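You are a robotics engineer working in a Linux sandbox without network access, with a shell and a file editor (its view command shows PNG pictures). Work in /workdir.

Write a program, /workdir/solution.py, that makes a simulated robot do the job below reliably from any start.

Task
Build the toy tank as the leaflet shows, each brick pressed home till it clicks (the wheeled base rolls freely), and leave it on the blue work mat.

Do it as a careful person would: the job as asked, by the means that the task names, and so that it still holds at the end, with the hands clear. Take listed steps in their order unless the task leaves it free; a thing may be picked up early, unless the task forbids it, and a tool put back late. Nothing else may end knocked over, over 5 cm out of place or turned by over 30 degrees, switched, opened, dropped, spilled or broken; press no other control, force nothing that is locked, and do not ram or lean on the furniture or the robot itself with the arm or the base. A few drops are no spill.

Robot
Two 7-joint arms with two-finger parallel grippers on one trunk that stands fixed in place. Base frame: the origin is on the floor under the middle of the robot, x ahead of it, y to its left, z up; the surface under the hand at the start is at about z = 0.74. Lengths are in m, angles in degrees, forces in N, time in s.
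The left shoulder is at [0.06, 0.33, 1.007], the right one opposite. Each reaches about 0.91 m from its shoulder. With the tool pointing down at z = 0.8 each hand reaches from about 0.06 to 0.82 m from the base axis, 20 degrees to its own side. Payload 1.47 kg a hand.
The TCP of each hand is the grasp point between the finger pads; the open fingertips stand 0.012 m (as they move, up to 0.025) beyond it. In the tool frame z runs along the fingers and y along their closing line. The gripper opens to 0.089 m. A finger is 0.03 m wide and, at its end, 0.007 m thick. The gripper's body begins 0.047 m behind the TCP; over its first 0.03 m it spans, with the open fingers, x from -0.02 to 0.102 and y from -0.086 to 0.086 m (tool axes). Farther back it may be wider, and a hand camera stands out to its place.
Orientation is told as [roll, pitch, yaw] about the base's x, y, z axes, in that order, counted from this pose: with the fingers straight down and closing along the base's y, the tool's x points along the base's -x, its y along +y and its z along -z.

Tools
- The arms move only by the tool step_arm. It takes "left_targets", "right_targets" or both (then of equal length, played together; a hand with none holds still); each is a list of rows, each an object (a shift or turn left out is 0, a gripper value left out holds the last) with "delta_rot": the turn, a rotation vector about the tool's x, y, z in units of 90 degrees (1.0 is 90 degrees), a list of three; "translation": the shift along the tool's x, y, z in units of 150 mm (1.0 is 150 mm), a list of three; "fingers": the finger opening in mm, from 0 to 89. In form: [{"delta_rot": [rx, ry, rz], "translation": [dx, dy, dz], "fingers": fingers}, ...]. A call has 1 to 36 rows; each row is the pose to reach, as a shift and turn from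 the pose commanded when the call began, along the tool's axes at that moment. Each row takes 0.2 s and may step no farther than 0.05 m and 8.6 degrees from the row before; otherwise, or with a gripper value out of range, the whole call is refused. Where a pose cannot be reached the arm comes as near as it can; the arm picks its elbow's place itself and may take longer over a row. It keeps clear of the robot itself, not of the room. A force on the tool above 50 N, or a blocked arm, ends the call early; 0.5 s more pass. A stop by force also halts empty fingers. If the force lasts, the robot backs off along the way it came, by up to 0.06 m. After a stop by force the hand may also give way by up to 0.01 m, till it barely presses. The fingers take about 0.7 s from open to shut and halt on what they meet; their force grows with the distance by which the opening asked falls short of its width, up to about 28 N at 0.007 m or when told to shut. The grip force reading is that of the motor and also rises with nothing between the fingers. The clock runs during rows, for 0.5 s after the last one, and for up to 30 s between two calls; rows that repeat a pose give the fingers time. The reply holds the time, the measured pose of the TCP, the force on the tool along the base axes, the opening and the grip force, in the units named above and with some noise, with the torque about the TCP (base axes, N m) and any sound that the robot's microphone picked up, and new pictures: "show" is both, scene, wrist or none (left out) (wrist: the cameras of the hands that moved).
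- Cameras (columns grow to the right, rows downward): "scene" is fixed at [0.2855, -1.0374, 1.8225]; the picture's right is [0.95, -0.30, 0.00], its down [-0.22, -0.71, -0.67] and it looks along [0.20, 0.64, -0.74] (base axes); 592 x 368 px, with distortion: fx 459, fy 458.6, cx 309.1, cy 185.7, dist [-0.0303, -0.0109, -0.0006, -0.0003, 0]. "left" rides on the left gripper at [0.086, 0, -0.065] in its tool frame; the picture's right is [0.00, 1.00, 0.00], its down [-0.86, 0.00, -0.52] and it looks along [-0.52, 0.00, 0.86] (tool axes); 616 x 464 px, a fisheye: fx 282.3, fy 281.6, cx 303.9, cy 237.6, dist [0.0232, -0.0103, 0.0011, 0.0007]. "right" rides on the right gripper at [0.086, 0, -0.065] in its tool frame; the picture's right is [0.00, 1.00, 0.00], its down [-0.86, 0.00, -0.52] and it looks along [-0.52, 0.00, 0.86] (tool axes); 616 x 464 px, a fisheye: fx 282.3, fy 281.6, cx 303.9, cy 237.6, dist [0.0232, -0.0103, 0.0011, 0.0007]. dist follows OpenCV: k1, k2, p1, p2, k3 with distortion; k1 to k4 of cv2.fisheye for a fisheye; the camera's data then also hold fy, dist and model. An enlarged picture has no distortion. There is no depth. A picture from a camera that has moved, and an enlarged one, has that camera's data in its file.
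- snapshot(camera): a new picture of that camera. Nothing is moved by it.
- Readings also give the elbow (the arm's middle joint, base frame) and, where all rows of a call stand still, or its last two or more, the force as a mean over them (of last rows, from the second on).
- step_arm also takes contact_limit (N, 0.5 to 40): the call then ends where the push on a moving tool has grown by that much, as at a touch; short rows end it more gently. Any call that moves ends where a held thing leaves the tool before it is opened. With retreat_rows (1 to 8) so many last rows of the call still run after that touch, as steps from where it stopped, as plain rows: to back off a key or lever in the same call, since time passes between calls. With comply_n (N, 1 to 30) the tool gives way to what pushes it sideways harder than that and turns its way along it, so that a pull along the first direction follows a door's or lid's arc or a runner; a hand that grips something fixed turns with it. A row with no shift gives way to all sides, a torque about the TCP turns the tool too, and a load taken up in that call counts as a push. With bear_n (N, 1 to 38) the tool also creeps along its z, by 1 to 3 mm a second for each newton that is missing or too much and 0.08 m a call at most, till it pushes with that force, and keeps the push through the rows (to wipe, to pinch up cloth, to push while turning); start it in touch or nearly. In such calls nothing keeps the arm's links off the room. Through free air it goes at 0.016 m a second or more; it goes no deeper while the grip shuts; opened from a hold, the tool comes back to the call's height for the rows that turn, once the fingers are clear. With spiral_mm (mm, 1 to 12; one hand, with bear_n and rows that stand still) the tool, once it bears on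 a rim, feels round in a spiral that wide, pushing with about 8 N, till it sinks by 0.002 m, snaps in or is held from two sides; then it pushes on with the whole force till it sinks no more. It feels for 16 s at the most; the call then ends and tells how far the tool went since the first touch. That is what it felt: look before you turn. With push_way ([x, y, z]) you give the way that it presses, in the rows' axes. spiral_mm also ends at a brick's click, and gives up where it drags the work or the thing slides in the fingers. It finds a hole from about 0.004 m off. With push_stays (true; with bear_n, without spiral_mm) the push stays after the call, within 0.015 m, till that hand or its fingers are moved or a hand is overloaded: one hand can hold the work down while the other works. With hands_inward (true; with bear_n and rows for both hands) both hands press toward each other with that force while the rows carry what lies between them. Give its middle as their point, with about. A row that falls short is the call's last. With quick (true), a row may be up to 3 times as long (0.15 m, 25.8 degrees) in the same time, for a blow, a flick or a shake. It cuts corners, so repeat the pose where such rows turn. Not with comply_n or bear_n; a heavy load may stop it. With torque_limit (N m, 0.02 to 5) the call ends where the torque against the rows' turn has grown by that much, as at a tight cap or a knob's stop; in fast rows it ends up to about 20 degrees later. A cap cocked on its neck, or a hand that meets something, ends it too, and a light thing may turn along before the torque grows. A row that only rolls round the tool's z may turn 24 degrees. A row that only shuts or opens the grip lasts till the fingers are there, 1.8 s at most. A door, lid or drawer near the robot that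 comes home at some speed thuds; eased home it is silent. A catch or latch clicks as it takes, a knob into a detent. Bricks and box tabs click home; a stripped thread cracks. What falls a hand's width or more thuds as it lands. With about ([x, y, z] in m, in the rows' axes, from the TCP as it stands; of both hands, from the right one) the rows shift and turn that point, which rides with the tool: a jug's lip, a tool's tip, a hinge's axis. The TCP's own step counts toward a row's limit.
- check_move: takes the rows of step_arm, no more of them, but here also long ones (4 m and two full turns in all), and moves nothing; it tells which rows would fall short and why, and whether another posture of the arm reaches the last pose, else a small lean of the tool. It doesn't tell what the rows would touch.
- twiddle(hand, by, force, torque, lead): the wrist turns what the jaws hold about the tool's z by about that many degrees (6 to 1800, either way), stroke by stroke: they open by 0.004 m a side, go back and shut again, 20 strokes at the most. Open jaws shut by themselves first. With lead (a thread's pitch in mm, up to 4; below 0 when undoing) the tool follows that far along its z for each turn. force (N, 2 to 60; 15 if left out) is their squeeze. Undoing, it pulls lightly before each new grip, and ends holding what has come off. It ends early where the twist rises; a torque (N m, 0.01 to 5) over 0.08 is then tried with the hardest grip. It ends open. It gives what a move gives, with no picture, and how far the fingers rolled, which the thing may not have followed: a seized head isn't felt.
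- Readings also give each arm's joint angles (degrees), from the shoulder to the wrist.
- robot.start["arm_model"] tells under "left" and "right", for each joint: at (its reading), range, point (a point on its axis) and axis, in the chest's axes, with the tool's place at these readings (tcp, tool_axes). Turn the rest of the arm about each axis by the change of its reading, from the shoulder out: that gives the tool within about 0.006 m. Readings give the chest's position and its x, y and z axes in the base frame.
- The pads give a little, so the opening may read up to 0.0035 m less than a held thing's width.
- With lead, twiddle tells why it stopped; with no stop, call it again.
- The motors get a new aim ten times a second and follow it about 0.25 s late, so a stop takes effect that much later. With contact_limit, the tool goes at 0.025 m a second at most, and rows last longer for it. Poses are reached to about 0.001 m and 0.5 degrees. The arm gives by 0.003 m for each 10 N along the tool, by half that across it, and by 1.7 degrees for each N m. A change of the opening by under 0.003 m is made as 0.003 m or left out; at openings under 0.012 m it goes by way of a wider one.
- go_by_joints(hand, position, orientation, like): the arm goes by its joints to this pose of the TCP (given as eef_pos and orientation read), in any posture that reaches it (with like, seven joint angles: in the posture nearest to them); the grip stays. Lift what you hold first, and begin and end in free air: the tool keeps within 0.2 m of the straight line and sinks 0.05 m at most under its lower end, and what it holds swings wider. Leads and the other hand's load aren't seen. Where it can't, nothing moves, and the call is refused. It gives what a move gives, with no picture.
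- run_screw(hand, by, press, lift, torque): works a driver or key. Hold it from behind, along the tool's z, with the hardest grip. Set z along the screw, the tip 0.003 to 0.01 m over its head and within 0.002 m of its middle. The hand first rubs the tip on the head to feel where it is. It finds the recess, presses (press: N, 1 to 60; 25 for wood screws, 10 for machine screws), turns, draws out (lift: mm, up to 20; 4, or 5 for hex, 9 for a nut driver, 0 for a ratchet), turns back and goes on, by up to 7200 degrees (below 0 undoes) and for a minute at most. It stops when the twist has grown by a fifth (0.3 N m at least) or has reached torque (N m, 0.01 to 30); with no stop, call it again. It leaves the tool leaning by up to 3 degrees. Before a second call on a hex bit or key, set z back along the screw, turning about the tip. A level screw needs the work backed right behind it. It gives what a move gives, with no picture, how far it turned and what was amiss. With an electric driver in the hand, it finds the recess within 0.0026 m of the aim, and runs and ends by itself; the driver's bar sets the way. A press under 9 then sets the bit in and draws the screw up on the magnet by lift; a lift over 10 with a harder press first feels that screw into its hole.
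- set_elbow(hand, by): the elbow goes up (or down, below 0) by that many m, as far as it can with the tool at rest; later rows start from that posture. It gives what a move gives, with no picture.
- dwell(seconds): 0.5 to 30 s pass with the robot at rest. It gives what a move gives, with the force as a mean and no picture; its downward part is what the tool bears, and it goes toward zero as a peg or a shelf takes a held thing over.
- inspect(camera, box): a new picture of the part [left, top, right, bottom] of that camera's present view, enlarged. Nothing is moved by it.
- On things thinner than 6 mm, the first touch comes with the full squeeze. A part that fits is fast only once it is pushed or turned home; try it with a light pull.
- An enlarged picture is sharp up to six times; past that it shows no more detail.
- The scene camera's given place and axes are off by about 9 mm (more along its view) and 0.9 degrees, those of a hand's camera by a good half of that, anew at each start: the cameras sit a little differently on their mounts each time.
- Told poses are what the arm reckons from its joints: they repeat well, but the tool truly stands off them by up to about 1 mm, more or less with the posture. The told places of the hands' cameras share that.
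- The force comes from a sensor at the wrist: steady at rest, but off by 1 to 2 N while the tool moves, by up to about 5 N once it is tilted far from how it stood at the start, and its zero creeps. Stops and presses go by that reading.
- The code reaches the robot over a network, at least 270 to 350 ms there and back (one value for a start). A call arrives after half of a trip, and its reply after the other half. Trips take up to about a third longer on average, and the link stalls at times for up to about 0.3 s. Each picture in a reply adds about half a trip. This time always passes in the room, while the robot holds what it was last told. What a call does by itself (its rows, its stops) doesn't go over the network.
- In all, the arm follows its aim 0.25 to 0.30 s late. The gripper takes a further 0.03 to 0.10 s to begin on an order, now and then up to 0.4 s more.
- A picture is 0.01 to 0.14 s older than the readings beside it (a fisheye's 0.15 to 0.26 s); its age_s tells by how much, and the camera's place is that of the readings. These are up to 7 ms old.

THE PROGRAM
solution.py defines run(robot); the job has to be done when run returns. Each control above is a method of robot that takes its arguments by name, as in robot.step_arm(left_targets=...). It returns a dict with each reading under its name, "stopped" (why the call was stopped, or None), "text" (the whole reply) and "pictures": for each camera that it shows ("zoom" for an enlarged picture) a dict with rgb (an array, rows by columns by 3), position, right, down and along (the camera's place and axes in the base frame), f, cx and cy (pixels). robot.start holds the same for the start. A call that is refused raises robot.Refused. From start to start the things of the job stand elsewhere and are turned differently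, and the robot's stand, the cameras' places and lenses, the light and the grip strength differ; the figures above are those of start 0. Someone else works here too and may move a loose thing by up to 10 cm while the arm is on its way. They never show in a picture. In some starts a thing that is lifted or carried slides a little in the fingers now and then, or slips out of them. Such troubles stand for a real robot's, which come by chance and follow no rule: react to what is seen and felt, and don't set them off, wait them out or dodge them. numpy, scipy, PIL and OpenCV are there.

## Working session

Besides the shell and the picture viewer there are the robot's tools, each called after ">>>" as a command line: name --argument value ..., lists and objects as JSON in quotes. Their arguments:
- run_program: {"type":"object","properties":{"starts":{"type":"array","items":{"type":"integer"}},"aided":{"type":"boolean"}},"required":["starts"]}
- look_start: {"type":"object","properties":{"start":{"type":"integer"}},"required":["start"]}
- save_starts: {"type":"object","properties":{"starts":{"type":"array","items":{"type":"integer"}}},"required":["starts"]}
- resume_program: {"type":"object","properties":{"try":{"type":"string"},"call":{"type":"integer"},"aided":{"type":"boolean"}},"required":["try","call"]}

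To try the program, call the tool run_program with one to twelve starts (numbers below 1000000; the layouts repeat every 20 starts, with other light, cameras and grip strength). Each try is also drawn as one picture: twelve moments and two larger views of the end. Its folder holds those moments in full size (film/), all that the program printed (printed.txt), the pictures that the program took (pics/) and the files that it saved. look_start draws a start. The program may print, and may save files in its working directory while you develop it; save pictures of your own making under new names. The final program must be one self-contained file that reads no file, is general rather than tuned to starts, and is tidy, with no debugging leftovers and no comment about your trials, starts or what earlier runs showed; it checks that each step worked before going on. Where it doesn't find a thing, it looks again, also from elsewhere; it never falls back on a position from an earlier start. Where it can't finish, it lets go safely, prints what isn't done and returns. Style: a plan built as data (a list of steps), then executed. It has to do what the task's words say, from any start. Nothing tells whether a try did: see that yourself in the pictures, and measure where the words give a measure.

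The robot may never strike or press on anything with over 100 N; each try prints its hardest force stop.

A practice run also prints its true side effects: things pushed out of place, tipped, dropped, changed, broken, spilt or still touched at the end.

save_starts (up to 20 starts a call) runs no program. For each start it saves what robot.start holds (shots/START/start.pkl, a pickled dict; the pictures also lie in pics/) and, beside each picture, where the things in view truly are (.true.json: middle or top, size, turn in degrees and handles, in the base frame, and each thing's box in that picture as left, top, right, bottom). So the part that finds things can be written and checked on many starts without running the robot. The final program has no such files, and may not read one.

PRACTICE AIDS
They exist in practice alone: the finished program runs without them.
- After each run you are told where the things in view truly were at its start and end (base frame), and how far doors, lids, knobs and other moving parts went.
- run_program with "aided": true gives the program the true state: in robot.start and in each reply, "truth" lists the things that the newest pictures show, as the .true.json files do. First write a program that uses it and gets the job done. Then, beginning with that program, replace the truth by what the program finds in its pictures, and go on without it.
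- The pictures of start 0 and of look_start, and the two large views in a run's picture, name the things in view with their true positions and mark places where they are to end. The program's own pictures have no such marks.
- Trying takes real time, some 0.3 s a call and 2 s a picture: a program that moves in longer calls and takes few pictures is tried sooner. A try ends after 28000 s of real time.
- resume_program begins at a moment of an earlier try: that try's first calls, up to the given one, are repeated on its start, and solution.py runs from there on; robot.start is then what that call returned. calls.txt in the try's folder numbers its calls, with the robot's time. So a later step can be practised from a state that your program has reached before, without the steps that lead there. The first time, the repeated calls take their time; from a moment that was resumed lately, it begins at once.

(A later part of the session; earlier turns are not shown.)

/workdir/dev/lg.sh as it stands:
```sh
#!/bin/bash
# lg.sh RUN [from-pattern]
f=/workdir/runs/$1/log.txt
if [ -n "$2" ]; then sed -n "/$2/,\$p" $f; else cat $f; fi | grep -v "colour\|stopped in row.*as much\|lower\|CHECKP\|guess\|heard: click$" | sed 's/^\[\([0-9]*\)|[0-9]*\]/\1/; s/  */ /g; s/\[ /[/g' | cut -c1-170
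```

```bash
cd /workdir; dev/lg.sh 046_start41 "STEP 5" | grep -v "elbow\|found\|stray" | awk '!/push (4|12|20|26|32) /' | head -50 | cut -c1-130
```

```text
698 STEP 5 green slope
698 shift left green slope [666.71 224.79] y 0 0
713 close look green slope [0.75 1.24 -0.33 0.04 0.14 -0.11] 0.90
720 table touch True 0.73 [0.1 0.2 1.9]
723 gripped 63.70 63.60 20.20 [0.12 0.3 -0.67 0.3 -0.2 0.2 ]
737 fetch green slope [444.94 158.34] 0 79.60 7.72
751 close look green slope [0.27 -0.52 -0.29 0.03 0.09 -0.22] 0.87
757 table touch True 1.83 [-0.4 -0.7 2.4]
760 gripped 63.70 63.60 19.50 [-0.21 0.01 -0.88 0.1 0. 0.12]
771 load [-0.41 -0.05 -0.06] [-0.01 0.92 0.03] 0.81
771 load [-0.23 -0.05 -0.39] [0.02 0.86 -0.09] 0.84
771 tank [-0.19 -0.08 0.15 -0. 0. -0.06] 0.84
779 lined [0.23 -0.66 6.23 -0.01 -0.08 0.25] [0.2 -0.6 0.5]
781 bear 4.00 [0.05 0.25 3.53 -0.01 -0.08 0.15] [0.75 -1.92 4. ] 0
786 bear 4.00 [-0.06 -0.34 3.35 -0.22 0.32 0.25] [0.58 0.01 3.2 ] 0
788 bear 20.30 [-0.16 -0.38 1.24 0.28 0.23 0.26] [0.71 -3.62 17.1 ] 0
790 bear 29.00 [-0.42 -0.37 -0.65 0.08 0.42 0.26] [0.45 -4.28 28.8 ] 0
795 eased [0.36 0.44 -0.25 -0.72 0.42 0.55] [0.54 -3.3 2.8 ]
795 load [1.39 -0.06 0.03] [0.05 -0.46 -0.12] 0.76
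795 load [-1.66 -0.05 2.5 ] [0.03 -0.24 -0.07] 0.80
795 tank [0.26 -0.01 0.26 -0. 0. 0.78] 0.82
795 seen [1.49 -0.27 -0.2 -0.66 -0.04 -0.36]
800 tank [0.11 0.14 0.24 -0. -0. 0.08] 0.86
800 check [-0. -0. 1.08 0.28 -0.18 -0. ] 0.95
816 push 38 [-0.5 0.79 -0.82 2.2 -0.21 -0.29] [0.49 -2.72 37.2 ] 0
826 tank [1.46 0.04 0.07 -0. -0. 0.3 ] 0.84
826 check [-0. -0. 0.24 -0.01 -0.94 0. ] 0.93
842 push 38 [-0.17 0. -0.52 1.1 -0.1 0. ] [0.31 -0.65 36. ] 0
852 tank [0.46 0.19 0. -0. -0. 0.24] 0.84
852 check [-0. -0. 0.16 -0.04 -0.83 0. ] 0.91
869 push 38 [-0.97 -0.04 -0.72 2.2 -0.2 0.25] [0.56 -3.14 36.6 ] 0
878 tank [0.11 0.26 0.23 0. -0. 0.16] 0.86
878 check [-0. -0. 0.33 0.04 -0.69 0. ] 0.93
895 push 38 [-0.02 0.32 -0.42 2. -0.1 -0.07] [0.54 -2.2 36.3 ] 0
906 tank [0.1 -0.13 0.03 -0. -0. 0.29] 0.85
906 check [-0. -0. 0.08 -0.07 -0.58 0. ] 0.94
906 TROUBLE the green slope did not click home
925 hunt 93 green slope [611.62 -60.15] 0 [611.52 -59.97 791.02] [0. -0. 1.]
925 regrip [0.22 0.22 0.52 -0.09 -0.21 -0.09]
962 tank [0.53 0.38 -0.07 0. 0. -0.06] 0.82
970 gripped 63.70 63.60 19.60 [-0.19 -0.08 0.24 -0.1 0.1 0.15]
972 pull 5.88 [0.12 -0.16 5.74 -0.06 -0.16 -0.06] 0.86
980 STEP 5 green slope
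982 tank [0.1 0.21 -0.01 -0. -0. -0.05] 0.86
982 check [-0. -0. 0.06 -0.1 -0.65 0. ] 0.93
999 push 38 [0.28 0.44 -0.82 2.4 -0.2 -0.07] [1.12 -1.62 36.1 ] 0
1010 tank [1.26 0.52 -0.07 -0. -0. 0.27] 0.85
1010 check [-0. -0. -0.09 -0.06 -0.48 0. ] 0.93
1026 push 38 [-0.3 -0.14 -0.42 1.9 -0.1 0.07] [1.02 -0.63 36.3 ] 0
1038 tank [0.5 -0.04 0.07 -0. -0. 0.28] 0.84
```

```bash
cd /workdir; dev/lg.sh 046_start41 "STEP 5" | grep -v "elbow\|found\|stray" | awk '$1>1038 && $1<1110' | head -24 | cut -c1-130; grep -n "click" runs/046_start41/log.txt | awk -F'[][|]' '{printf "%s ", $2}'; echo; for s in 47 53; do grep "click\|STEP" runs/046_start$s/log.txt | awk '/STEP/{printf " S%s:", $3} /click/{printf "c"}'; echo; done
```

```text
1045 close look yellow round brick [-0.17 -1.05 0.02 0.02 -0.05 -3. ] 0.85
1051 table touch True 0.02 [0.5 -0.9 1.2]
1055 gripped 15.50 15.60 19.70 [0.06 -0.61 -0.77 0.2 0.2 0.1 ]
1063 load [-0.38 -0.09 -0.01] [0. 0. -0.] 0.84
1063 load [0. -0.08 -1.1 ] [0. 2.75 0. ] 0.91
1063 tank [-0.13 -0.26 -0.06 -0. -0. -0.01] 0.88
1071 lined [-0.28 -0.42 6.5 -0.1 0.1 0.28] [0.6 -0.9 0.7]
1073 bear 4.00 [-0.19 0.17 2.91 0. 0.1 0.28] [1.06 -1.13 3.7 ] 0
1078 bear 4.00 [0.15 -0.35 0.4 -0.1 -0.2 0.28] [1. -0.86 3.3 ] 1
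1080 eased [0.15 -0.4 0.38 -0.2 -0.21 0.28] [1.02 0.31 1.1 ]
1083 tank [-3.35 -0.2 0.01 -0. -0. -0.43] 0.87
1083 check [0. 0. 0.07 -0. 0.01 -0. ] 0.93
1083 STEP 7 yellow round brick
1083 shift left yellow round brick [416.91 327.32] x 0 0
1094 close look yellow round brick [-0.72 -0.38 -0.09 -0.02 -0.03 3. ] 0.80
1100 table touch True 0.13 [0.1 -0.8 1. ]
1103 gripped 15.50 15.60 20.00 [-0.11 -0.1 -0.47 -0.1 0.1 0.4 ]
259 378 494 568 690 906 1031 1078 1163 1275 1324 1373 1466 1510 1557 1665 1706 1784 1874 1916 
 S0:c S1:c S2:c S3:c S4:c S5:c S6:c S7:c S8:c S9:c S10:c S11:c S12:c S13:c S14:c S15:cc S16:c S17:c S18:c
 S0:c S1:c S2:c S3:c S4:c S5:c S6:c S7:c S8:c S9:c S10:c S11:c S12:c S13:c S14:c S15:c S16:cc S17:c S18:c
```

```bash
cd /workdir; dev/lg.sh 046_start40 "STEP 15" | awk '$1<1610' | grep "bear 4\|lined\|  *tank\|check\|STEP" | awk '{$1=""; print}' | cut -c1-100 | head -36; cat dev/tries.py | head -30; python dev/tries.py 'runs/046*' | tail -22
```

```text
 STEP 15 light green 1x3 brick
 tank [0.01 -0.13 0.2 -0. -0. -0.13] 0.90
 lined [-0.26 -0.09 6.23 -0.18 -0.17 0.2 ] [0.3 -0.6 0.5]
 bear 4.00 [0.14 0.06 3.63 -0.18 0.03 0.09] [0.9 0.19 3.7 ] 0
 bear 4.00 [0.13 -1.28 2.29 -0.48 0.13 0.09] [0.52 -2.79 4. ] 0
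 tank [-0.31 0.64 0.24 -0. -0. -0.38] 0.90
 check [-0. 0. 0.47 -0.29 -0.18 0. ] 0.88
 STEP 16 green 2x3 plate
 tank [-0.38 0.63 0.28 -0.01 -0. 0.12] 0.89
 lined [0.21 -0.34 6.64 0. -0.06 -0. ] [0.3 -0.8 0.7]
 bear 4.00 [-0.37 -0.16 3.96 0.1 0.14 0.1 ] [0.82 -1.01 4.5 ] 0
 bear 4.00 [-0.32 -0.06 3.96 0.1 0.14 -0. ] [0.75 1.18 3.9 ] 0
 tank [-0.15 -0.46 0.22 -0.01 -0. 0.02] 0.88
 lined [-0.11 -1.05 5.88 -0.13 0.27 -0.16] [0.4 -0.4 0.5]
 bear 4.00 [-0.4 -0.16 3.99 0.07 0.37 -0.06] [0.64 -0.92 4.8 ] 0
 bear 4.00 [0.01 -0.08 4.06 -0.13 0.17 -0.06] [0.48 0.88 2.7 ] 0
 tank [0.14 0.2 0.29 -0.01 -0. -0.08] 0.89
 lined [-0.28 -1.01 6.85 0.04 -0.04 -0.02] [0.3 -0.7 0.3]
 bear 4.00 [-0.66 -0.12 4.07 0.14 0.06 0.08] [0.8 -1.46 3.8 ] 0
 bear 4.00 [-0.58 0.94 4.17 0.24 0.06 -0.12] [0.66 1.01 3.2 ] 0
 tank [-0.1 0.05 0.13 -0.01 -0. 0.06] 0.89
 lined [0.36 -0.81 6.34 -0.01 -0.01 -0.15] [0.3 -0.9 0.6]
 bear 4.00 [-0. 0.39 4.06 0.09 0.19 -0.04] [0.89 -1.51 4.1 ] 0
 bear 4.00 [0.16 1.3 4.05 0.19 0.09 -0.14] [1. 0.59 3.3 ] 0
 tank [-0.32 0.29 0.18 -0.01 -0. -0.09] 0.89
 lined [0.13 -1.03 6.45 -0.56 0.06 -0.12] [0.1 -0.7 0.3]
 bear 4.00 [0.32 -0.51 3.87 -0.36 0.16 -0.01] [0.48 -0.37 3.7 ] 0
 bear 4.00 [0.54 -0.77 3.97 -0.46 0.16 -0.12] [0.61 0.92 2.9 ] 0
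 tank [0.14 -0.18 0.22 -0.01 -0. 0.03] 0.89
"""tries.py RUNGLOB: one line per seating attempt"""
import sys,glob,re,numpy as np
vec=lambda l:[np.array(v.split(),float) for v in re.findall(r'\[([-\d. e+]+)\]',l[l.index(']')+1:])]
rows=[]
for f in sorted(sum([glob.glob(f'/workdir/runs/{g}/log.txt') for g in sys.argv[1].split(',')],[])):
    cur=None;n=0;last=-1
    for l in open(f):
        if ' STEP ' in l:
            step=int(l.split()[2]); n=n if step==last else 0; last=step
        if ' lined ' in l: n+=1; cur=dict(run=f.split('/')[-2][-2:],step=step,n=n,lined=vec(l)[0],b=[],ok=False); rows.append(cur)
        if ' bear ' in l and cur: cur['b'].append(vec(l)+[int(l.split()[-1])])
        if ' check ' in l and cur: cur['ok']=True; cur=None
rows=[r for r in rows if r['b']]
if len(sys.argv)>2:
  for r in rows:
    if sys.argv[2]=='all' or (not r['ok'] and r['n']<=int(sys.argv[2])):
        b=r['b']; print(r['run'],'%2d'%r['step'],r['n'],'OK' if r['ok'] else '--','lined %5.2f %5.2f'%tuple(r['lined'][:2]),'| b1 %5.2f %5.2f %5.2f fy %4.1f'%(*b[0][0][:3],b[0][1][1]),'| z',' '.join('%5.2f'%x[0][2] for x in b[1:]),'click' if b[-1][2] else '')
first=[r for r in rows if r['n']==1]
print('first tries',len(first),'ok',sum(r['ok'] for r in first),'all',len(rows),'drift',np.mean([r['b'][0][0][:2]-r['lined'][:2] for r in rows],0).round(2),'lined sd',np.std([r['lined'][:2] for r in first],0).round(2))
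print('first-try misses by step',sorted(r['step'] for r in first if not r['ok']))
first tries 0 ok 0 all 0 drift nan lined sd nan
first-try misses by step []
numpy/_core/fromnumeric.py:3860: RuntimeWarning: Mean of empty slice.
  return _methods._mean(a, axis=axis, dtype=dtype,
numpy/_core/_methods.py:144: RuntimeWarning: invalid value encountered in scalar divide
  ret = ret.dtype.type(ret / rcount)
numpy/_core/_methods.py:222: RuntimeWarning: Degrees of freedom <= 0 for slice
  ret = _var(a, axis=axis, dtype=dtype, out=out, ddof=ddof,
numpy/_core/_methods.py:180: RuntimeWarning: invalid value encountered in divide
  arrmean = um.true_divide(arrmean, div, out=arrmean,
numpy/_core/_methods.py:214: RuntimeWarning: invalid value encountered in scalar divide
  ret = ret.dtype.type(ret / rcount)
```

```bash
cd /workdir; python dev/tries.py '046*' | tail -3;  python dev/tries.py '03[45]*,046*' 1 | awk '$2==16' | head; python - <<'EOF'
import glob,re,collections
S=collections.defaultdict(list)
for f in sorted(glob.glob('/workdir/runs/046*/log.txt')+glob.glob('/workdir/runs/035*/log.txt')+glob.glob('/workdir/runs/034*/log.txt')):
    step=None;n={}
    for l in open(f):
        if ' STEP ' in l: step=int(l.split()[2]); n.setdefault(step,0)
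        if ' push 4 ' in l: n[step]+=1
    for k,v in n.items(): S[k].append(v)
for k in sorted(S): print(k,''.join(map(str,S[k])))
EOF
ls runs/046_start40/*sight.jpg | tail -14 | head -3
```

```text
first tries 213 ok 194 all 247 drift [-0.02  0.34] lined sd [0.33 0.31]
first-try misses by step [0, 1, 6, 7, 7, 8, 8, 8, 9, 13, 13, 13, 13, 13, 14, 14, 16, 16, 16]
36 16 1 -- lined  0.13 -0.57 | b1 -0.05  0.70  4.30 fy -1.1 | z  4.29  3.88  3.68 
40 16 1 -- lined  0.21 -0.34 | b1 -0.37 -0.16  3.96 fy -1.0 | z  3.96  3.78  3.27 
41 16 1 -- lined -0.43 -0.45 | b1  0.50 -0.12  4.18 fy -0.6 | z  4.08  3.88  1.67 
54 16 1 -- lined -0.24 -0.41 | b1 -0.38  0.33  5.28 fy  1.2 | z  5.28  5.05  4.86 
0 111111110111111111111111111111
1 01111111111111111111111111110
2 1111111111111111111111111111
3 0000000000000000010000000000
4 0000000000010000010000000000
5 000000000000000006000000000
6 000000000000000000000000000
7 000000000000000000100000000
8 000000000000000000000000000
9 000000100000000000001000000
10 001011120111111100001000011
11 000000010000000000000000000
12 001000000000000000000000000
13 000000000000000000000000000
14 000000000000000000000000000
15 000000000010000000001000000
16 000000001000000000000000010
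17 000000000000000000000000000
18 000000020000000000000000000
runs/046_start40/v110_sight.jpg
runs/046_start40/v114_sight.jpg
runs/046_start40/v118_sight.jpg
```

```bash
cd /workdir; grep -n "STEP 16" -A12 runs/046_start40/log.txt | grep -i "load\|CHECK" | head -3; ls runs/046_start40/ | grep "^v1[0-2]" | tr '\n' ' '; python - <<'EOF'
import cv2,numpy as np
ims=[cv2.imread('/workdir/runs/046_start40/'+f) for f in ('v110_sight.jpg','v118_sight.jpg')]
ims=[cv2.resize(i[100:480,100:520],None,fx=2,fy=2,interpolation=cv2.INTER_CUBIC) for i in ims]
cv2.imwrite('/tmp/m.png',np.hstack(ims))
EOF
```

```text
680-[1466|1395] CHECKPOINT h16 call 770
681-[1466|1397]   load [1.38 0.14 0.03] [-0.   -0.54  0.01] 0.85
682-[1466|1397]   load [0.26 0.08 0.9 ] [ 0.01 -0.08 -0.04] 0.87
v100_check.jpg v101_pick.jpg v102_sight.jpg v104_sight.jpg v106_sight.jpg v108_sight.jpg v110_sight.jpg v111_check.jpg v112_pick.jpg v113_pick.jpg v114_sight.jpg v115_check.jpg v116_pick.jpg v117_pick.jpg v118_sight.jpg v119_check.jpg v120_pick.jpg v121_sight.jpg v123_sight.jpg v125_sight.jpg v127_sight.jpg v129_sight.jpg 
```

View /tmp/m.png

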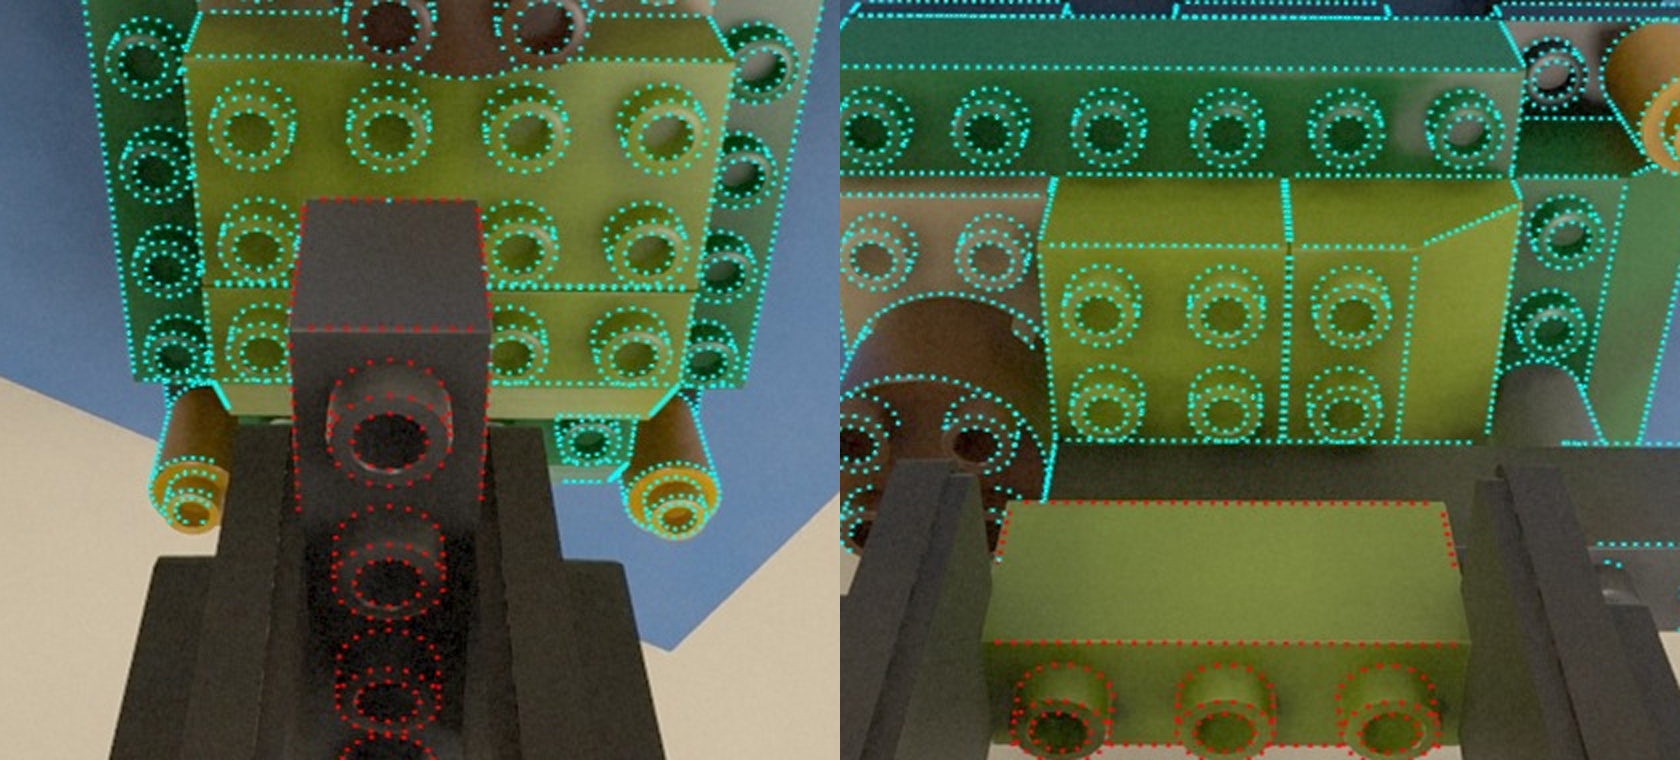

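```bash
cd /workdir; cat > dev/bias.py <<'EOF'
import sys,glob,re,numpy as np
np.set_printoptions(precision=1,suppress=True,linewidth=200)
vec=lambda l:[np.array(v.split(),float) for v in re.findall(r'\[([-\d. e+]+)\]',l[l.index(']')+1:])]
ACROSS='xxxyyyxxxxyyyyxxyxy'
R={}
for f in sorted(sum([glob.glob(f'/workdir/runs/{g}/log.txt') for g in sys.argv[1].split(',')],[])):
    D=np.full((19,3),np.nan); b=[]
    for l in open(f):
        if ' STEP ' in l: step=int(l.split()[2])
        if ' fetch ' in l and 'wheeled' not in l: turn=int(l.split(']')[-1].split()[0])
        if ' lined ' in l: b=[]
        if ' bear ' in l: b.append(vec(l)[0])
        if ' eased ' in l: e=vec(l)[0]
        if ' check ' in l and b:
            yaw=np.radians((0 if ACROSS[step]=='y' else 90)+turn); m=(e[:2]+b[-1][:2]+b[min(1,len(b)-1)][:2])/3
            D[step]=m[0]*np.cos(yaw)+m[1]*np.sin(yaw), -m[0]*np.sin(yaw)+m[1]*np.cos(yaw), np.degrees(yaw); b=[]
    R[f.split('/')[-2][-2:]]=D
for k,D in R.items():
    Y=[i for i in range(19) if ACROSS[i]=='y']; X=[i for i in range(19) if ACROSS[i]=='x']
    print(k,'hx(y-grips)',D[Y,0],'%.2f'%np.nanmean(D[Y,0]),'| hy(x-grips) %.2f sd %.2f'%(np.nanmean(D[X,1]),np.nanstd(D[X,1])))
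EOF
python dev/bias.py '046*' 2>/dev/null
```

```text
40 hx(y-grips) [ 0.9 -0.7  0.2  0.2 -0.  -0.4  0.3  0.7 -0.2] 0.09 | hy(x-grips) -0.09 sd 0.28
41 hx(y-grips) [-0.3 -0.5 -0.  -0.2  0.4 -0.6  0.8  0.3  0.1] -0.01 | hy(x-grips) 0.01 sd 0.15
42 hx(y-grips) [-0.1  nan  nan  nan  nan  nan  nan  nan  nan] -0.10 | hy(x-grips) -0.07 sd 0.25
43 hx(y-grips) [ 0.1 -0.3 -0.2  0.3  0.7  0.2  0.1 -0.2 -0.4] 0.03 | hy(x-grips) -0.06 sd 0.28
45 hx(y-grips) [ 0.7 -0.8 -0.4 -0.2 -0.3 -0.3 -0.1  0.4  0.3] -0.07 | hy(x-grips) -0.19 sd 0.36
47 hx(y-grips) [-0.5 -0.5 -0.7 -0.3  0.5 -0.6  0.6  0.2 -0.1] -0.15 | hy(x-grips) -0.06 sd 0.40
48 hx(y-grips) [-0.2 -0.5  0.6  0.3 -0.5 -0.2  0.2 -0.2 -0.2] -0.10 | hy(x-grips) -0.07 sd 0.28
49 hx(y-grips) [-0.6 -0.1  0.1 -0.2 -0.1 -0.7  0.1 -0.4  0.2] -0.19 | hy(x-grips) -0.06 sd 0.30
50 hx(y-grips) [-0.4 -0.6 -0.7 -0.1  0.  -0.2  0.4 -0.4 -0. ] -0.22 | hy(x-grips) 0.07 sd 0.34
52 hx(y-grips) [-0.1 -0.3  0.1  0.3 -0.2 -0.3  0.6  0.1  0.2] 0.05 | hy(x-grips) -0.10 sd 0.42
53 hx(y-grips) [ 0.2  0.   0.2 -0.2  0.2 -0.2  0.4 -0.2  0.1] 0.06 | hy(x-grips) -0.06 sd 0.31
54 hx(y-grips) [-0.6 -0.6  0.2  0.  -0.  -0.1  0.3  0.3  0.2] -0.03 | hy(x-grips) -0.33 sd 0.30
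```

```bash
cd /workdir; dev/lg.sh 046_start40 "STEP 16" | grep "load" | awk 'NR%2==1' | head -9 | cut -c1-90;  python - <<'EOF'
import cv2,numpy as np
ims=[cv2.imread('/workdir/runs/046_start40/'+f) for f in ('v121_sight.jpg','v125_sight.jpg')]
ims=[cv2.resize(i[150:560,100:520],None,fx=2,fy=2,interpolation=cv2.INTER_CUBIC) for i in ims]
cv2.imwrite('/tmp/m.png',np.hstack(ims))
EOF
```

```text
1466 load [1.38 0.14 0.03] [-0. -0.54 0.01] 0.85
1495 load [-0.29 -0.05 0.03] [0.04 -0.33 -0.04] 0.84
1524 load [0.17 0.01 0.04] [0.03 -0.29 -0.04] 0.85
1553 load [0.09 0.01 0.03] [0.04 -0.12 -0.07] 0.84
1580 load [0.16 -0.02 0.04] [0.05 -0.38 -0.05] 0.83
1609 load [-0.07 -0. 0.03] [0.05 -0.35 -0.01] 0.82
1679 load [0.5 0.12 0.03] [0.02 -0.21 -0.05] 0.83
1708 load [0.2 0.01 0.04] [0.04 -0.5 -0.06] 0.78
1737 load [-0.22 -0.05 0.03] [0.04 -0.25 -0.02] 0.82
```

View /tmp/m.png

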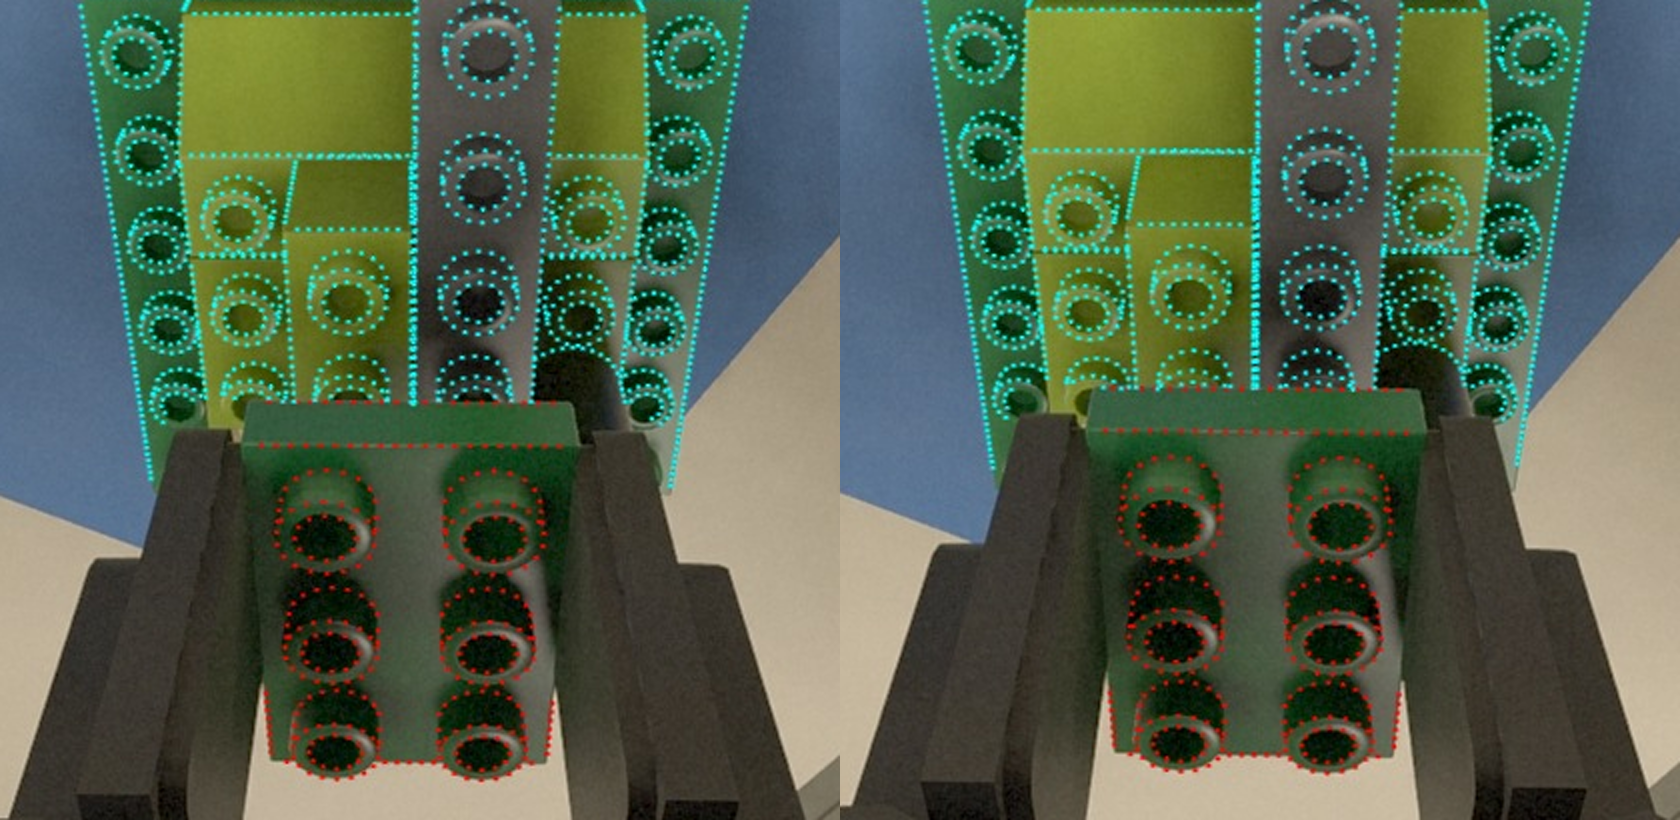

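```bash
cd /workdir && wc -l src/*.py && cat src/40_arm.py
```

```text
   277 src/10_geometry.py
   114 src/20_plan.py
   285 src/30_vision.py
    74 src/35_identify.py
   368 src/40_arm.py
   177 src/50_table.py
   146 src/60_setup.py
   215 src/70_handling.py
   258 src/75_strays.py
   456 src/80_build.py
  2370 total


# ------------------------------------------------------------------------------------------- arms

# Hand frame: at the TCP, z from the fingertips to the wrist, y along the closing line, x away from the camera.
HAND_TO_TOOL = np.diag([-1.0, 1, -1, 1])
CAMERA = frame((-86, 0, 65), yaw=90, roll=148.96)
WIDEST, FINGER_HALF_WIDTH, EASY_REACH = 89.0, 15.5, 440.0
TWIST_MARGIN, FOREARM_CRANK, STEEP = 12.0, 12.7, 42.0
TOUCH_FORCE = 4.0
GIVE_ALONG, GIVE_ACROSS = 0.42, 0.17     # mm for each N that the hand presses down with


def finger_depth(opening):
    """How far the fingertips stand beyond the TCP."""
    return float(np.interp(opening, [0, 16, 32, 48, 64, 70, 89], [24.1, 25, 24.7, 23, 20, 18.4, 12.2]))


def hand_boxes(opening):
    """The hand as columns (x0, x1, y0, y1, foot) that reach upward: six for the fingers, then the body."""
    tip, inner, span = -finger_depth(opening), opening / 2, max(opening / 2 + 42, 62)
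    boxes = []
    for wide, y0, y1, foot in ((FINGER_HALF_WIDTH, 0, 7, 0), (9.5, 0, 13.5, 11), (17, -2, 22, 38)):
        boxes += [(-wide, wide, inner + y0, inner + y1, tip + foot),
                  (-wide, wide, -inner - y1, -inner - y0, tip + foot)]
    return np.array(boxes + [(-20, 20, -span, span, 32), (-104, 0, -30, 30, 45),
                             (-45, 45, -span, span, 70), (-75, 75, -75, 75, 130)])


def hand_solids(opening):
    """The corners of the lower ends of the hand's columns."""
    return [np.stack(np.meshgrid((x0, x1), (y0, y1), (foot, foot + max(foot, 40))), -1).reshape(-1, 3)
            for x0, x1, y0, y1, foot in hand_boxes(opening)]


def lowest(hand, opening):
    """How low the fingertips reach, or the hand's body with some room round it."""
    corners = np.vstack(hand_solids(opening))
    return (apply(hand, corners)[:, 2] - 5 * (corners[:, 2] > 30)).min()


def finger_shape(opening):
    fingers = Shape()
    for x0, x1, y0, y1, foot in hand_boxes(opening)[:6]:
        fingers.box(x0 - 0.7, x1 + 0.7, y0 - 0.5, y1 + 0.7, foot - 0.7, 60, edges=False)
    return fingers


def clearance(hand, opening, points):
    """The least gap between the hand and the points; the body is given more room than the fingers."""
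    points = points[norm(points[:, :2] - hand[:2, 3] - 120 * hand[:2, 2], axis=1) < 260]
    x, y, z = apply(inv(hand), points).T[..., None]
    x0, x1, y0, y1, foot = hand_boxes(opening).T
    gaps = np.max([x0 - x, x - x1, y0 - y, y - y1, foot - z], 0) - np.where(foot > 30, 6, 0)
    return gaps.min(initial=50.0)


def line(start, goal, step):
    """Poses that lead straight to the goal in steps of at most this length."""
    change = params(inv(start) @ goal)
    count = int(max(1, np.ceil(norm(change[:3]) / step), np.ceil(norm(change[3:]) / 8)))
    return [start @ nudge(change * (i + 1) / count) for i in range(count)]


def upright(hand):
    """The pose from which a hand leans steeply, and to which it returns."""
    return raised(levelled(hand), 30)


class Link:
    """The robot, with its newest readings."""

    def __init__(self, robot):
        self.robot, self.reply = robot, robot.start

    def call(self, control, **arguments):
        try:
            reply = getattr(self.robot, control)(**arguments)
        except self.robot.Refused as refusal:
            raise Trouble(f'{control} was refused: {refusal}') from refusal
        DBG['calls'] = DBG.get('calls', 0) + 1  # DBG
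        if 'left_eef_pos' in reply:
            self.reply = reply
        return reply


class Arm:
    """One arm with its camera. Its aim is the pose it was last sent to; its load is given in the hand's frame."""

    def __init__(self, link, side):
        self.link, self.side = link, side
        start = link.robot.start
        model = start['arm_model'][side]
        joints = np.array(model['point']) * 1000
        self.shoulder = np.array(start['chest position']) * 1000 + joints[1] @ np.array(start['chest axes'])
        self.upper, self.fore = norm(joints[3] - joints[1]), norm(joints[5] - joints[3])
        to_wrist = joints[5] - np.array(model['tcp']) * 1000
        self.wrist_up = abs(to_wrist @ model['axis'][6])
        self.wrist_back = np.sqrt(to_wrist @ to_wrist - self.wrist_up ** 2)
        self.roll_sign = np.sign(model['axis'][6][2])
        self.lens = link.call('snapshot', camera=side)['pictures'][side]
        self.mount = CAMERA
        self.aim = self.pose
        self.load = None
        self.clicks, self.failed_trips = 0, 0
        self.parked = start

    @property
    def pose(self):
        roll, pitch, yaw = self.link.reply[self.side + '_orientation']
        return frame(np.array(self.link.reply[self.side + '_eef_pos']) * 1000, yaw, pitch, roll)

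    @property
    def opening(self):
        return self.link.reply[self.side + '_width'] * 1000

    @property
    def force(self):
        return np.array(self.link.reply[self.side + '_contact_force'])

    def azimuth(self, xy):
        return np.degrees(np.arctan2(xy[1] - self.shoulder[1], xy[0] - self.shoulder[0]))

    def distance(self, xy):
        return norm(np.asarray(xy)[..., :2] - self.shoulder[:2], axis=-1)

    def posture(self, hand):
        """With the elbow up: the wrist's centre, the hand's twist on the forearm (0 to 360), and how far
        the wrist is from being straight (0 to 1), which is where it may turn over."""
        axis = hand[:3, 2]
        forearm = hand[:3, 3] - self.shoulder
        for _ in range(3):
            outward = forearm - (forearm @ axis) * axis
            outward /= norm(outward)
            wrist = hand[:3, 3] + self.wrist_up * axis - self.wrist_back * outward
            span = wrist - self.shoulder
            stretch = norm(span)
            cosine = (self.fore ** 2 + stretch ** 2 - self.upper ** 2) / (2 * self.fore * stretch)
            slope = np.arcsin(span[2] / stretch) - np.arccos(np.clip(cosine, -1, 1))
            forearm = np.r_[np.cos(slope) * span[:2] / norm(span[:2]), np.sin(slope)]
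        _, aside, upward = axis @ frame(yaw=self.azimuth(wrist), pitch=FOREARM_CRANK - np.degrees(slope))[:3, :3]
        twist = np.degrees(np.arctan2(-outward @ hand[:3, 1], outward @ hand[:3, 0])) % 360
        return wrist, twist, upward + 0.3 * abs(aside)

    def stretch(self, hand):
        return norm(self.posture(hand)[0] - self.shoulder)

    def reaches(self, hand):
        """Whether the hand can work at this pose."""
        wrist, twist, bent = self.posture(hand)
        if tilt_of(hand) > STEEP:
            own_side = wrist[1] / self.shoulder[1] > 0.15 and wrist[0] > self.shoulder[0] + 280
            if not (own_side and bent > 0.6 and abs(twist - 180) < 150 and self.reaches(upright(hand))):
                return False
        return (115 < norm(wrist - self.shoulder) < self.upper + self.fore - 12
                and abs(twist - 180) < 180 - TWIST_MARGIN and bent > 0.3)

    def passes(self, hand):
        """Whether the hand can go through this pose on its way."""
        wrist, _, bent = self.posture(hand)
        return norm(wrist - self.shoulder) < self.upper + self.fore - 4 and bent > 0.2

    def play(self, poses, fingers=None, **options):
        """Runs through the poses, a row each. Returns why it was stopped, or None."""
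        while poses:
            turns = [norm(params(inv(self.aim) @ pose)[3:]) for pose in poses[:36]]
            count = next((i for i, turn in enumerate(turns) if turn > 165), len(turns))
            rows = []
            for pose in poses[:count]:
                change = params(HAND_TO_TOOL @ inv(self.aim) @ pose @ HAND_TO_TOOL)
                rows.append({'translation': (change[:3] / 150).tolist(), 'delta_rot': (change[3:] / 90).tolist()})
                if fingers is not None:
                    rows[-1]['fingers'] = float(np.clip(fingers, 0, WIDEST))
            reply = self.link.call('step_arm', **{self.side + '_targets': rows}, **options)
            self.clicks += sum(row.count('click') for row in reply['text'].splitlines() if row.startswith('heard'))
            dbg_reply(self, reply)  # DBG
            if reply['stopped']:
                self.aim = self.pose
                return reply['stopped']
            self.aim, poses = poses[count - 1], poses[count:]
        return None

    def glide(self, poses, fingers=None, **options):
        """Runs through poses at which nothing should stop the hand."""
        stopped = self.play(poses, fingers, **options)
        if stopped:
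            raise Trouble(f'the {self.side} hand was stopped: {stopped}')

    def feel(self, poses):
        """Runs through poses until the hand touches something. Tells whether it did."""
        stopped = self.play(poses, contact_limit=TOUCH_FORCE)
        if stopped and 'force on the tool changed' not in stopped:
            raise Trouble(f'the {self.side} hand was stopped: {stopped}')
        return bool(stopped)

    def follow(self, poses, fingers=None):
        """Goes through free air, and makes sure of arriving."""
        goal = poses[-1]
        for _ in range(2):
            self.glide(poses + [goal] * 2, fingers)
            miss = params(inv(goal) @ self.pose)
            if norm(miss[:3]) < 2.5 and norm(miss[3:]) < 1.5:
                self.aim = goal @ nudge(miss / 2)
                return
            self.aim = self.pose
            if norm(miss[:3]) > 25:
                break
            poses = line(self.aim, goal, 10)
        raise Trouble(f'the {self.side} hand fell short')

    def lift_elbow(self):
        """Brings the elbow back up if it has swung aside, toward a wall or the other arm."""
        elbow = np.array(self.link.reply[self.side + '_elbow']) * 1000
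        aside = self.distance(elbow) * np.sin(np.radians(self.azimuth(elbow) - self.azimuth(self.pose[:2, 3])))
        if abs(aside) > 55:
            self.link.call('set_elbow', hand=self.side, by=0.3)
            dbg_log('  elbow', self.side, aside, elbow, np.array(self.link.reply[self.side + '_elbow']) * 1000)  # DBG

    def move(self, *goals, step=20, fingers=None):
        poses = [self.aim]
        for goal in goals:
            poses += line(poses[-1], goal, step)
        self.follow(poses[1:], fingers)

    def grip(self, opening):
        self.play([self.aim] * 3, opening)

    def routes(self, goal):
        """Ways to the goal that never wind the wrist past its ends, as poses at height 0, two to a row."""
        start, end = self.aim[:2, 3], goal[:2, 3]
        joint = 180 + self.roll_sign * self.link.reply[self.side + '_joint angles'][6]
        twists = [near + wrap(yaw_of(pose) - self.azimuth(pose[:2, 3]) - near)
                  for pose, near in ((self.aim, joint), (goal, self.posture(goal)[1]))]
        leans = [params(inv(levelled(pose)) @ pose)[3:5] for pose in (self.aim, goal)]
        middle = (start + end) / 2
        inward = np.array([max(middle[0] - 110, self.shoulder[0] + 270), middle[1]])
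        inside = np.array([min(middle[0], self.shoulder[0] + 360), 0.45 * middle[1]])
        share, pace = np.linspace(0, 1, 401), 22 if self.load else 40
        for via, turning in ((middle, (0, 1)), (middle, (0, 0.1)), (middle, (0.9, 1)), (middle, (0.45, 0.55)),
                             (inward, (0.45, 0.55)), (inside, (0.45, 0.55))):
            x, y = (np.interp(share, (0, 0.5, 1), (start[i], via[i], end[i])) for i in (0, 1))
            path = np.c_[x, y, self.azimuth((x, y)) + np.interp(share, turning, twists),
                         leans[0] + np.outer(np.interp(share, turning, (0, 1)), leans[1] - leans[0])]
            steps = np.diff(path, axis=0)
            durations = np.maximum(norm(steps[:, :2], axis=1) / pace, norm(steps[:, 2:], axis=1) / 8)
            rows = np.r_[0, np.cumsum(durations)] + share / 100
            stations = np.linspace(0, rows[-1], 2 * int(rows[-1]) + 3)
            path = np.transpose([np.interp(stations, rows, column) for column in path.T])
            yield [frame((x, y, 0), yaw) @ nudge((0, 0, 0, roll, pitch, 0)) for x, y, yaw, roll, pitch in path]

    def height_over(self, hand, points, floor, solids):
        """The lowest height of the TCP at which these solids of the hand pass well over the floor and the points."""
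        level = levelled(hand)
        near = apply(inv(level), points[norm(points[:, :2] - hand[:2, 3] - 100 * hand[:2, 2], axis=1) < 230])
        height = 0.0
        for solid in solids:
            solid = apply(inv(level) @ hand, solid)
            low, high = solid.min(0), solid.max(0)
            under = ((near[:, :2] > low[:2] - 12) & (near[:, :2] < high[:2] + 12)).all(1)
            height = max(height, near[under, 2].max(initial=floor) + 14 - low[2])
        return height

    def travel(self, goal, points, floor, fingers=None):
        """Goes to the goal, no higher on the way than the points make it."""
        if tilt_of(goal) > STEEP:
            self.travel(upright(goal), points, floor, fingers)
            return self.move(goal)
        if tilt_of(self.aim) > STEEP:
            self.move(upright(self.aim))
        self.failed_trips += 1
        solids = hand_solids(max(self.opening, fingers or 0)) + ([self.load.outline()] if self.load else [])
        start, ends = self.aim, (self.aim[2, 3], goal[2, 3])
        best = None
        for route in self.routes(goal):
            needed = np.r_[ends[0], [self.height_over(hand, points, floor, solids) for hand in route[1:-1]], ends[1]]
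            apart = np.abs(np.subtract.outer(range(len(route)), range(len(route))))
            heights = np.maximum((needed - 13 * np.maximum(apart - 2, 0)).max(1), min(ends))
            route = [raised(hand, height) for hand, height in zip(route, heights)]
            if heights.max() < min(ends) + 400 and all(map(self.passes, route[1:])):
                cost = heights.max() + 0.3 * len(route)
                if best is None or cost < best[0]:
                    best = cost, route
                if heights.max() < max(ends) + 15:
                    break
        if best is None:
            raise Trouble(f'no free way for the {self.side} hand')
        route = best[1]
        rise = line(start, route[0], 25) + route[:1] if route[0][2, 3] > ends[0] + 1 else []
        fall = route[-1:] + line(route[-1], goal, 25) if route[-1][2, 3] > ends[1] + 1 else []
        rows = rise + route[2::2] + fall
        stride = 6 if self.distance(points[points[:, 2] > self.shoulder[2] + 200]).min(initial=1000) < 400 else 16
        while len(rows) > stride + 2:
            self.glide(rows[:stride], fingers)
            self.lift_elbow()
            rows = rows[stride:]
        self.follow(rows, fingers)
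        self.lift_elbow()
        self.failed_trips = 0

    def unwind(self):
        """Takes an arm that has got stuck back, by its joints, to where it last stood parked."""
        self.link.call('go_by_joints', hand=self.side, position=list(self.parked[self.side + '_eef_pos']),
                       orientation=list(self.parked[self.side + '_orientation']),
                       like=list(self.parked[self.side + '_joint angles']))
        self.aim, self.failed_trips = self.pose, 0

    def grope(self, goal):
        """Goes to the goal unless something is in the way. Tells whether it got there."""
        met = self.feel(line(self.aim, goal, 3) + [goal] * 2)
        if not met:
            self.aim = goal @ nudge(params(inv(goal) @ self.pose) / 2)
        return not met

    def bear(self, force, sway=None):
        """Presses straight down, and either gives way to the sides or sways: far that way, less far back."""
        press = {'bear_n': force, 'push_way': (-(self.aim @ HAND_TO_TOOL)[2, :3]).tolist()}
        if sway is None:
            self.glide([self.aim] * 5, comply_n=3, **press)
        else:
            shares = np.interp(range(1, 21), (0, 7, 17, 20), (0, 1, -0.45, 0))
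            self.glide([shifted(self.aim, share * sway) for share in shares], **press)

    def inward(self):
        """The level direction from the hand to the shoulder. A hand that presses down creeps the other way."""
        xy = self.pose[:2, 3]
        return np.r_[(self.shoulder[:2] - xy) / self.distance(xy), 0]

    def ease(self):
        """Ends a press, in which the hand was sent some way past where it stands."""
        for _ in range(3):
            pose = self.pose
            self.aim = shifted(pose, self.force[2] * (GIVE_ACROSS * self.inward() - (0, 0, GIVE_ALONG)))
            self.play(line(self.aim, pose, 4) + [pose] * 2)
            if self.force[2] < 3:
                break
        self.aim = self.pose

    def touch(self, *stages):
        """Goes down by (depth, mm a row) stages until the hand meets something. Tells whether it did."""
        start, poses = self.aim, [self.aim]
        for depth, step in stages:
            poses += line(poses[-1], raised(start, -depth), step)
        met = self.feel(poses[1:] + poses[-1:])
        self.aim = raised(start, self.aim[2, 3] - start[2, 3])
        return met

    def closeup(self, point, radius):
        """An enlarged picture of what lies within this radius of the point."""
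        hand = self.pose
        seen = apply(inv(hand @ self.mount), point)
        column, row = fisheye(self.lens, seen)
        size = max(self.lens['f'] * np.arctan(radius / norm(seen)), 30)
        rows, columns = self.lens['rgb'].shape[:2]
        box = [int(np.clip(value, 0, end)) for value, end in
               ((column - size, columns - 20), (row - size, rows - 20), (column + size, columns), (row + size, rows))]
        picture = self.link.call('inspect', camera=self.side, box=box)['pictures']['zoom']
        dbg_picture(self, 'zoom', picture, hand, point, radius)  # DBG
        return Closeup(picture, hand, hand @ self.mount, finger_shape(self.opening))

    def wide_view(self):
        picture = self.link.call('snapshot', camera=self.side)['pictures'][self.side]
        dbg_picture(self, 'cal', picture, self.pose, 0, 0)  # DBG
        return WideView(picture, self.pose, self.pose @ self.mount, finger_shape(self.opening))

    def overview(self, table_height):
        picture = self.link.call('snapshot', camera=self.side)['pictures'][self.side]
        dbg_picture(self, 'wide', picture, self.pose, table_height, 0)  # DBG
        return Overview(picture, self.pose @ self.mount, table_height)
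```

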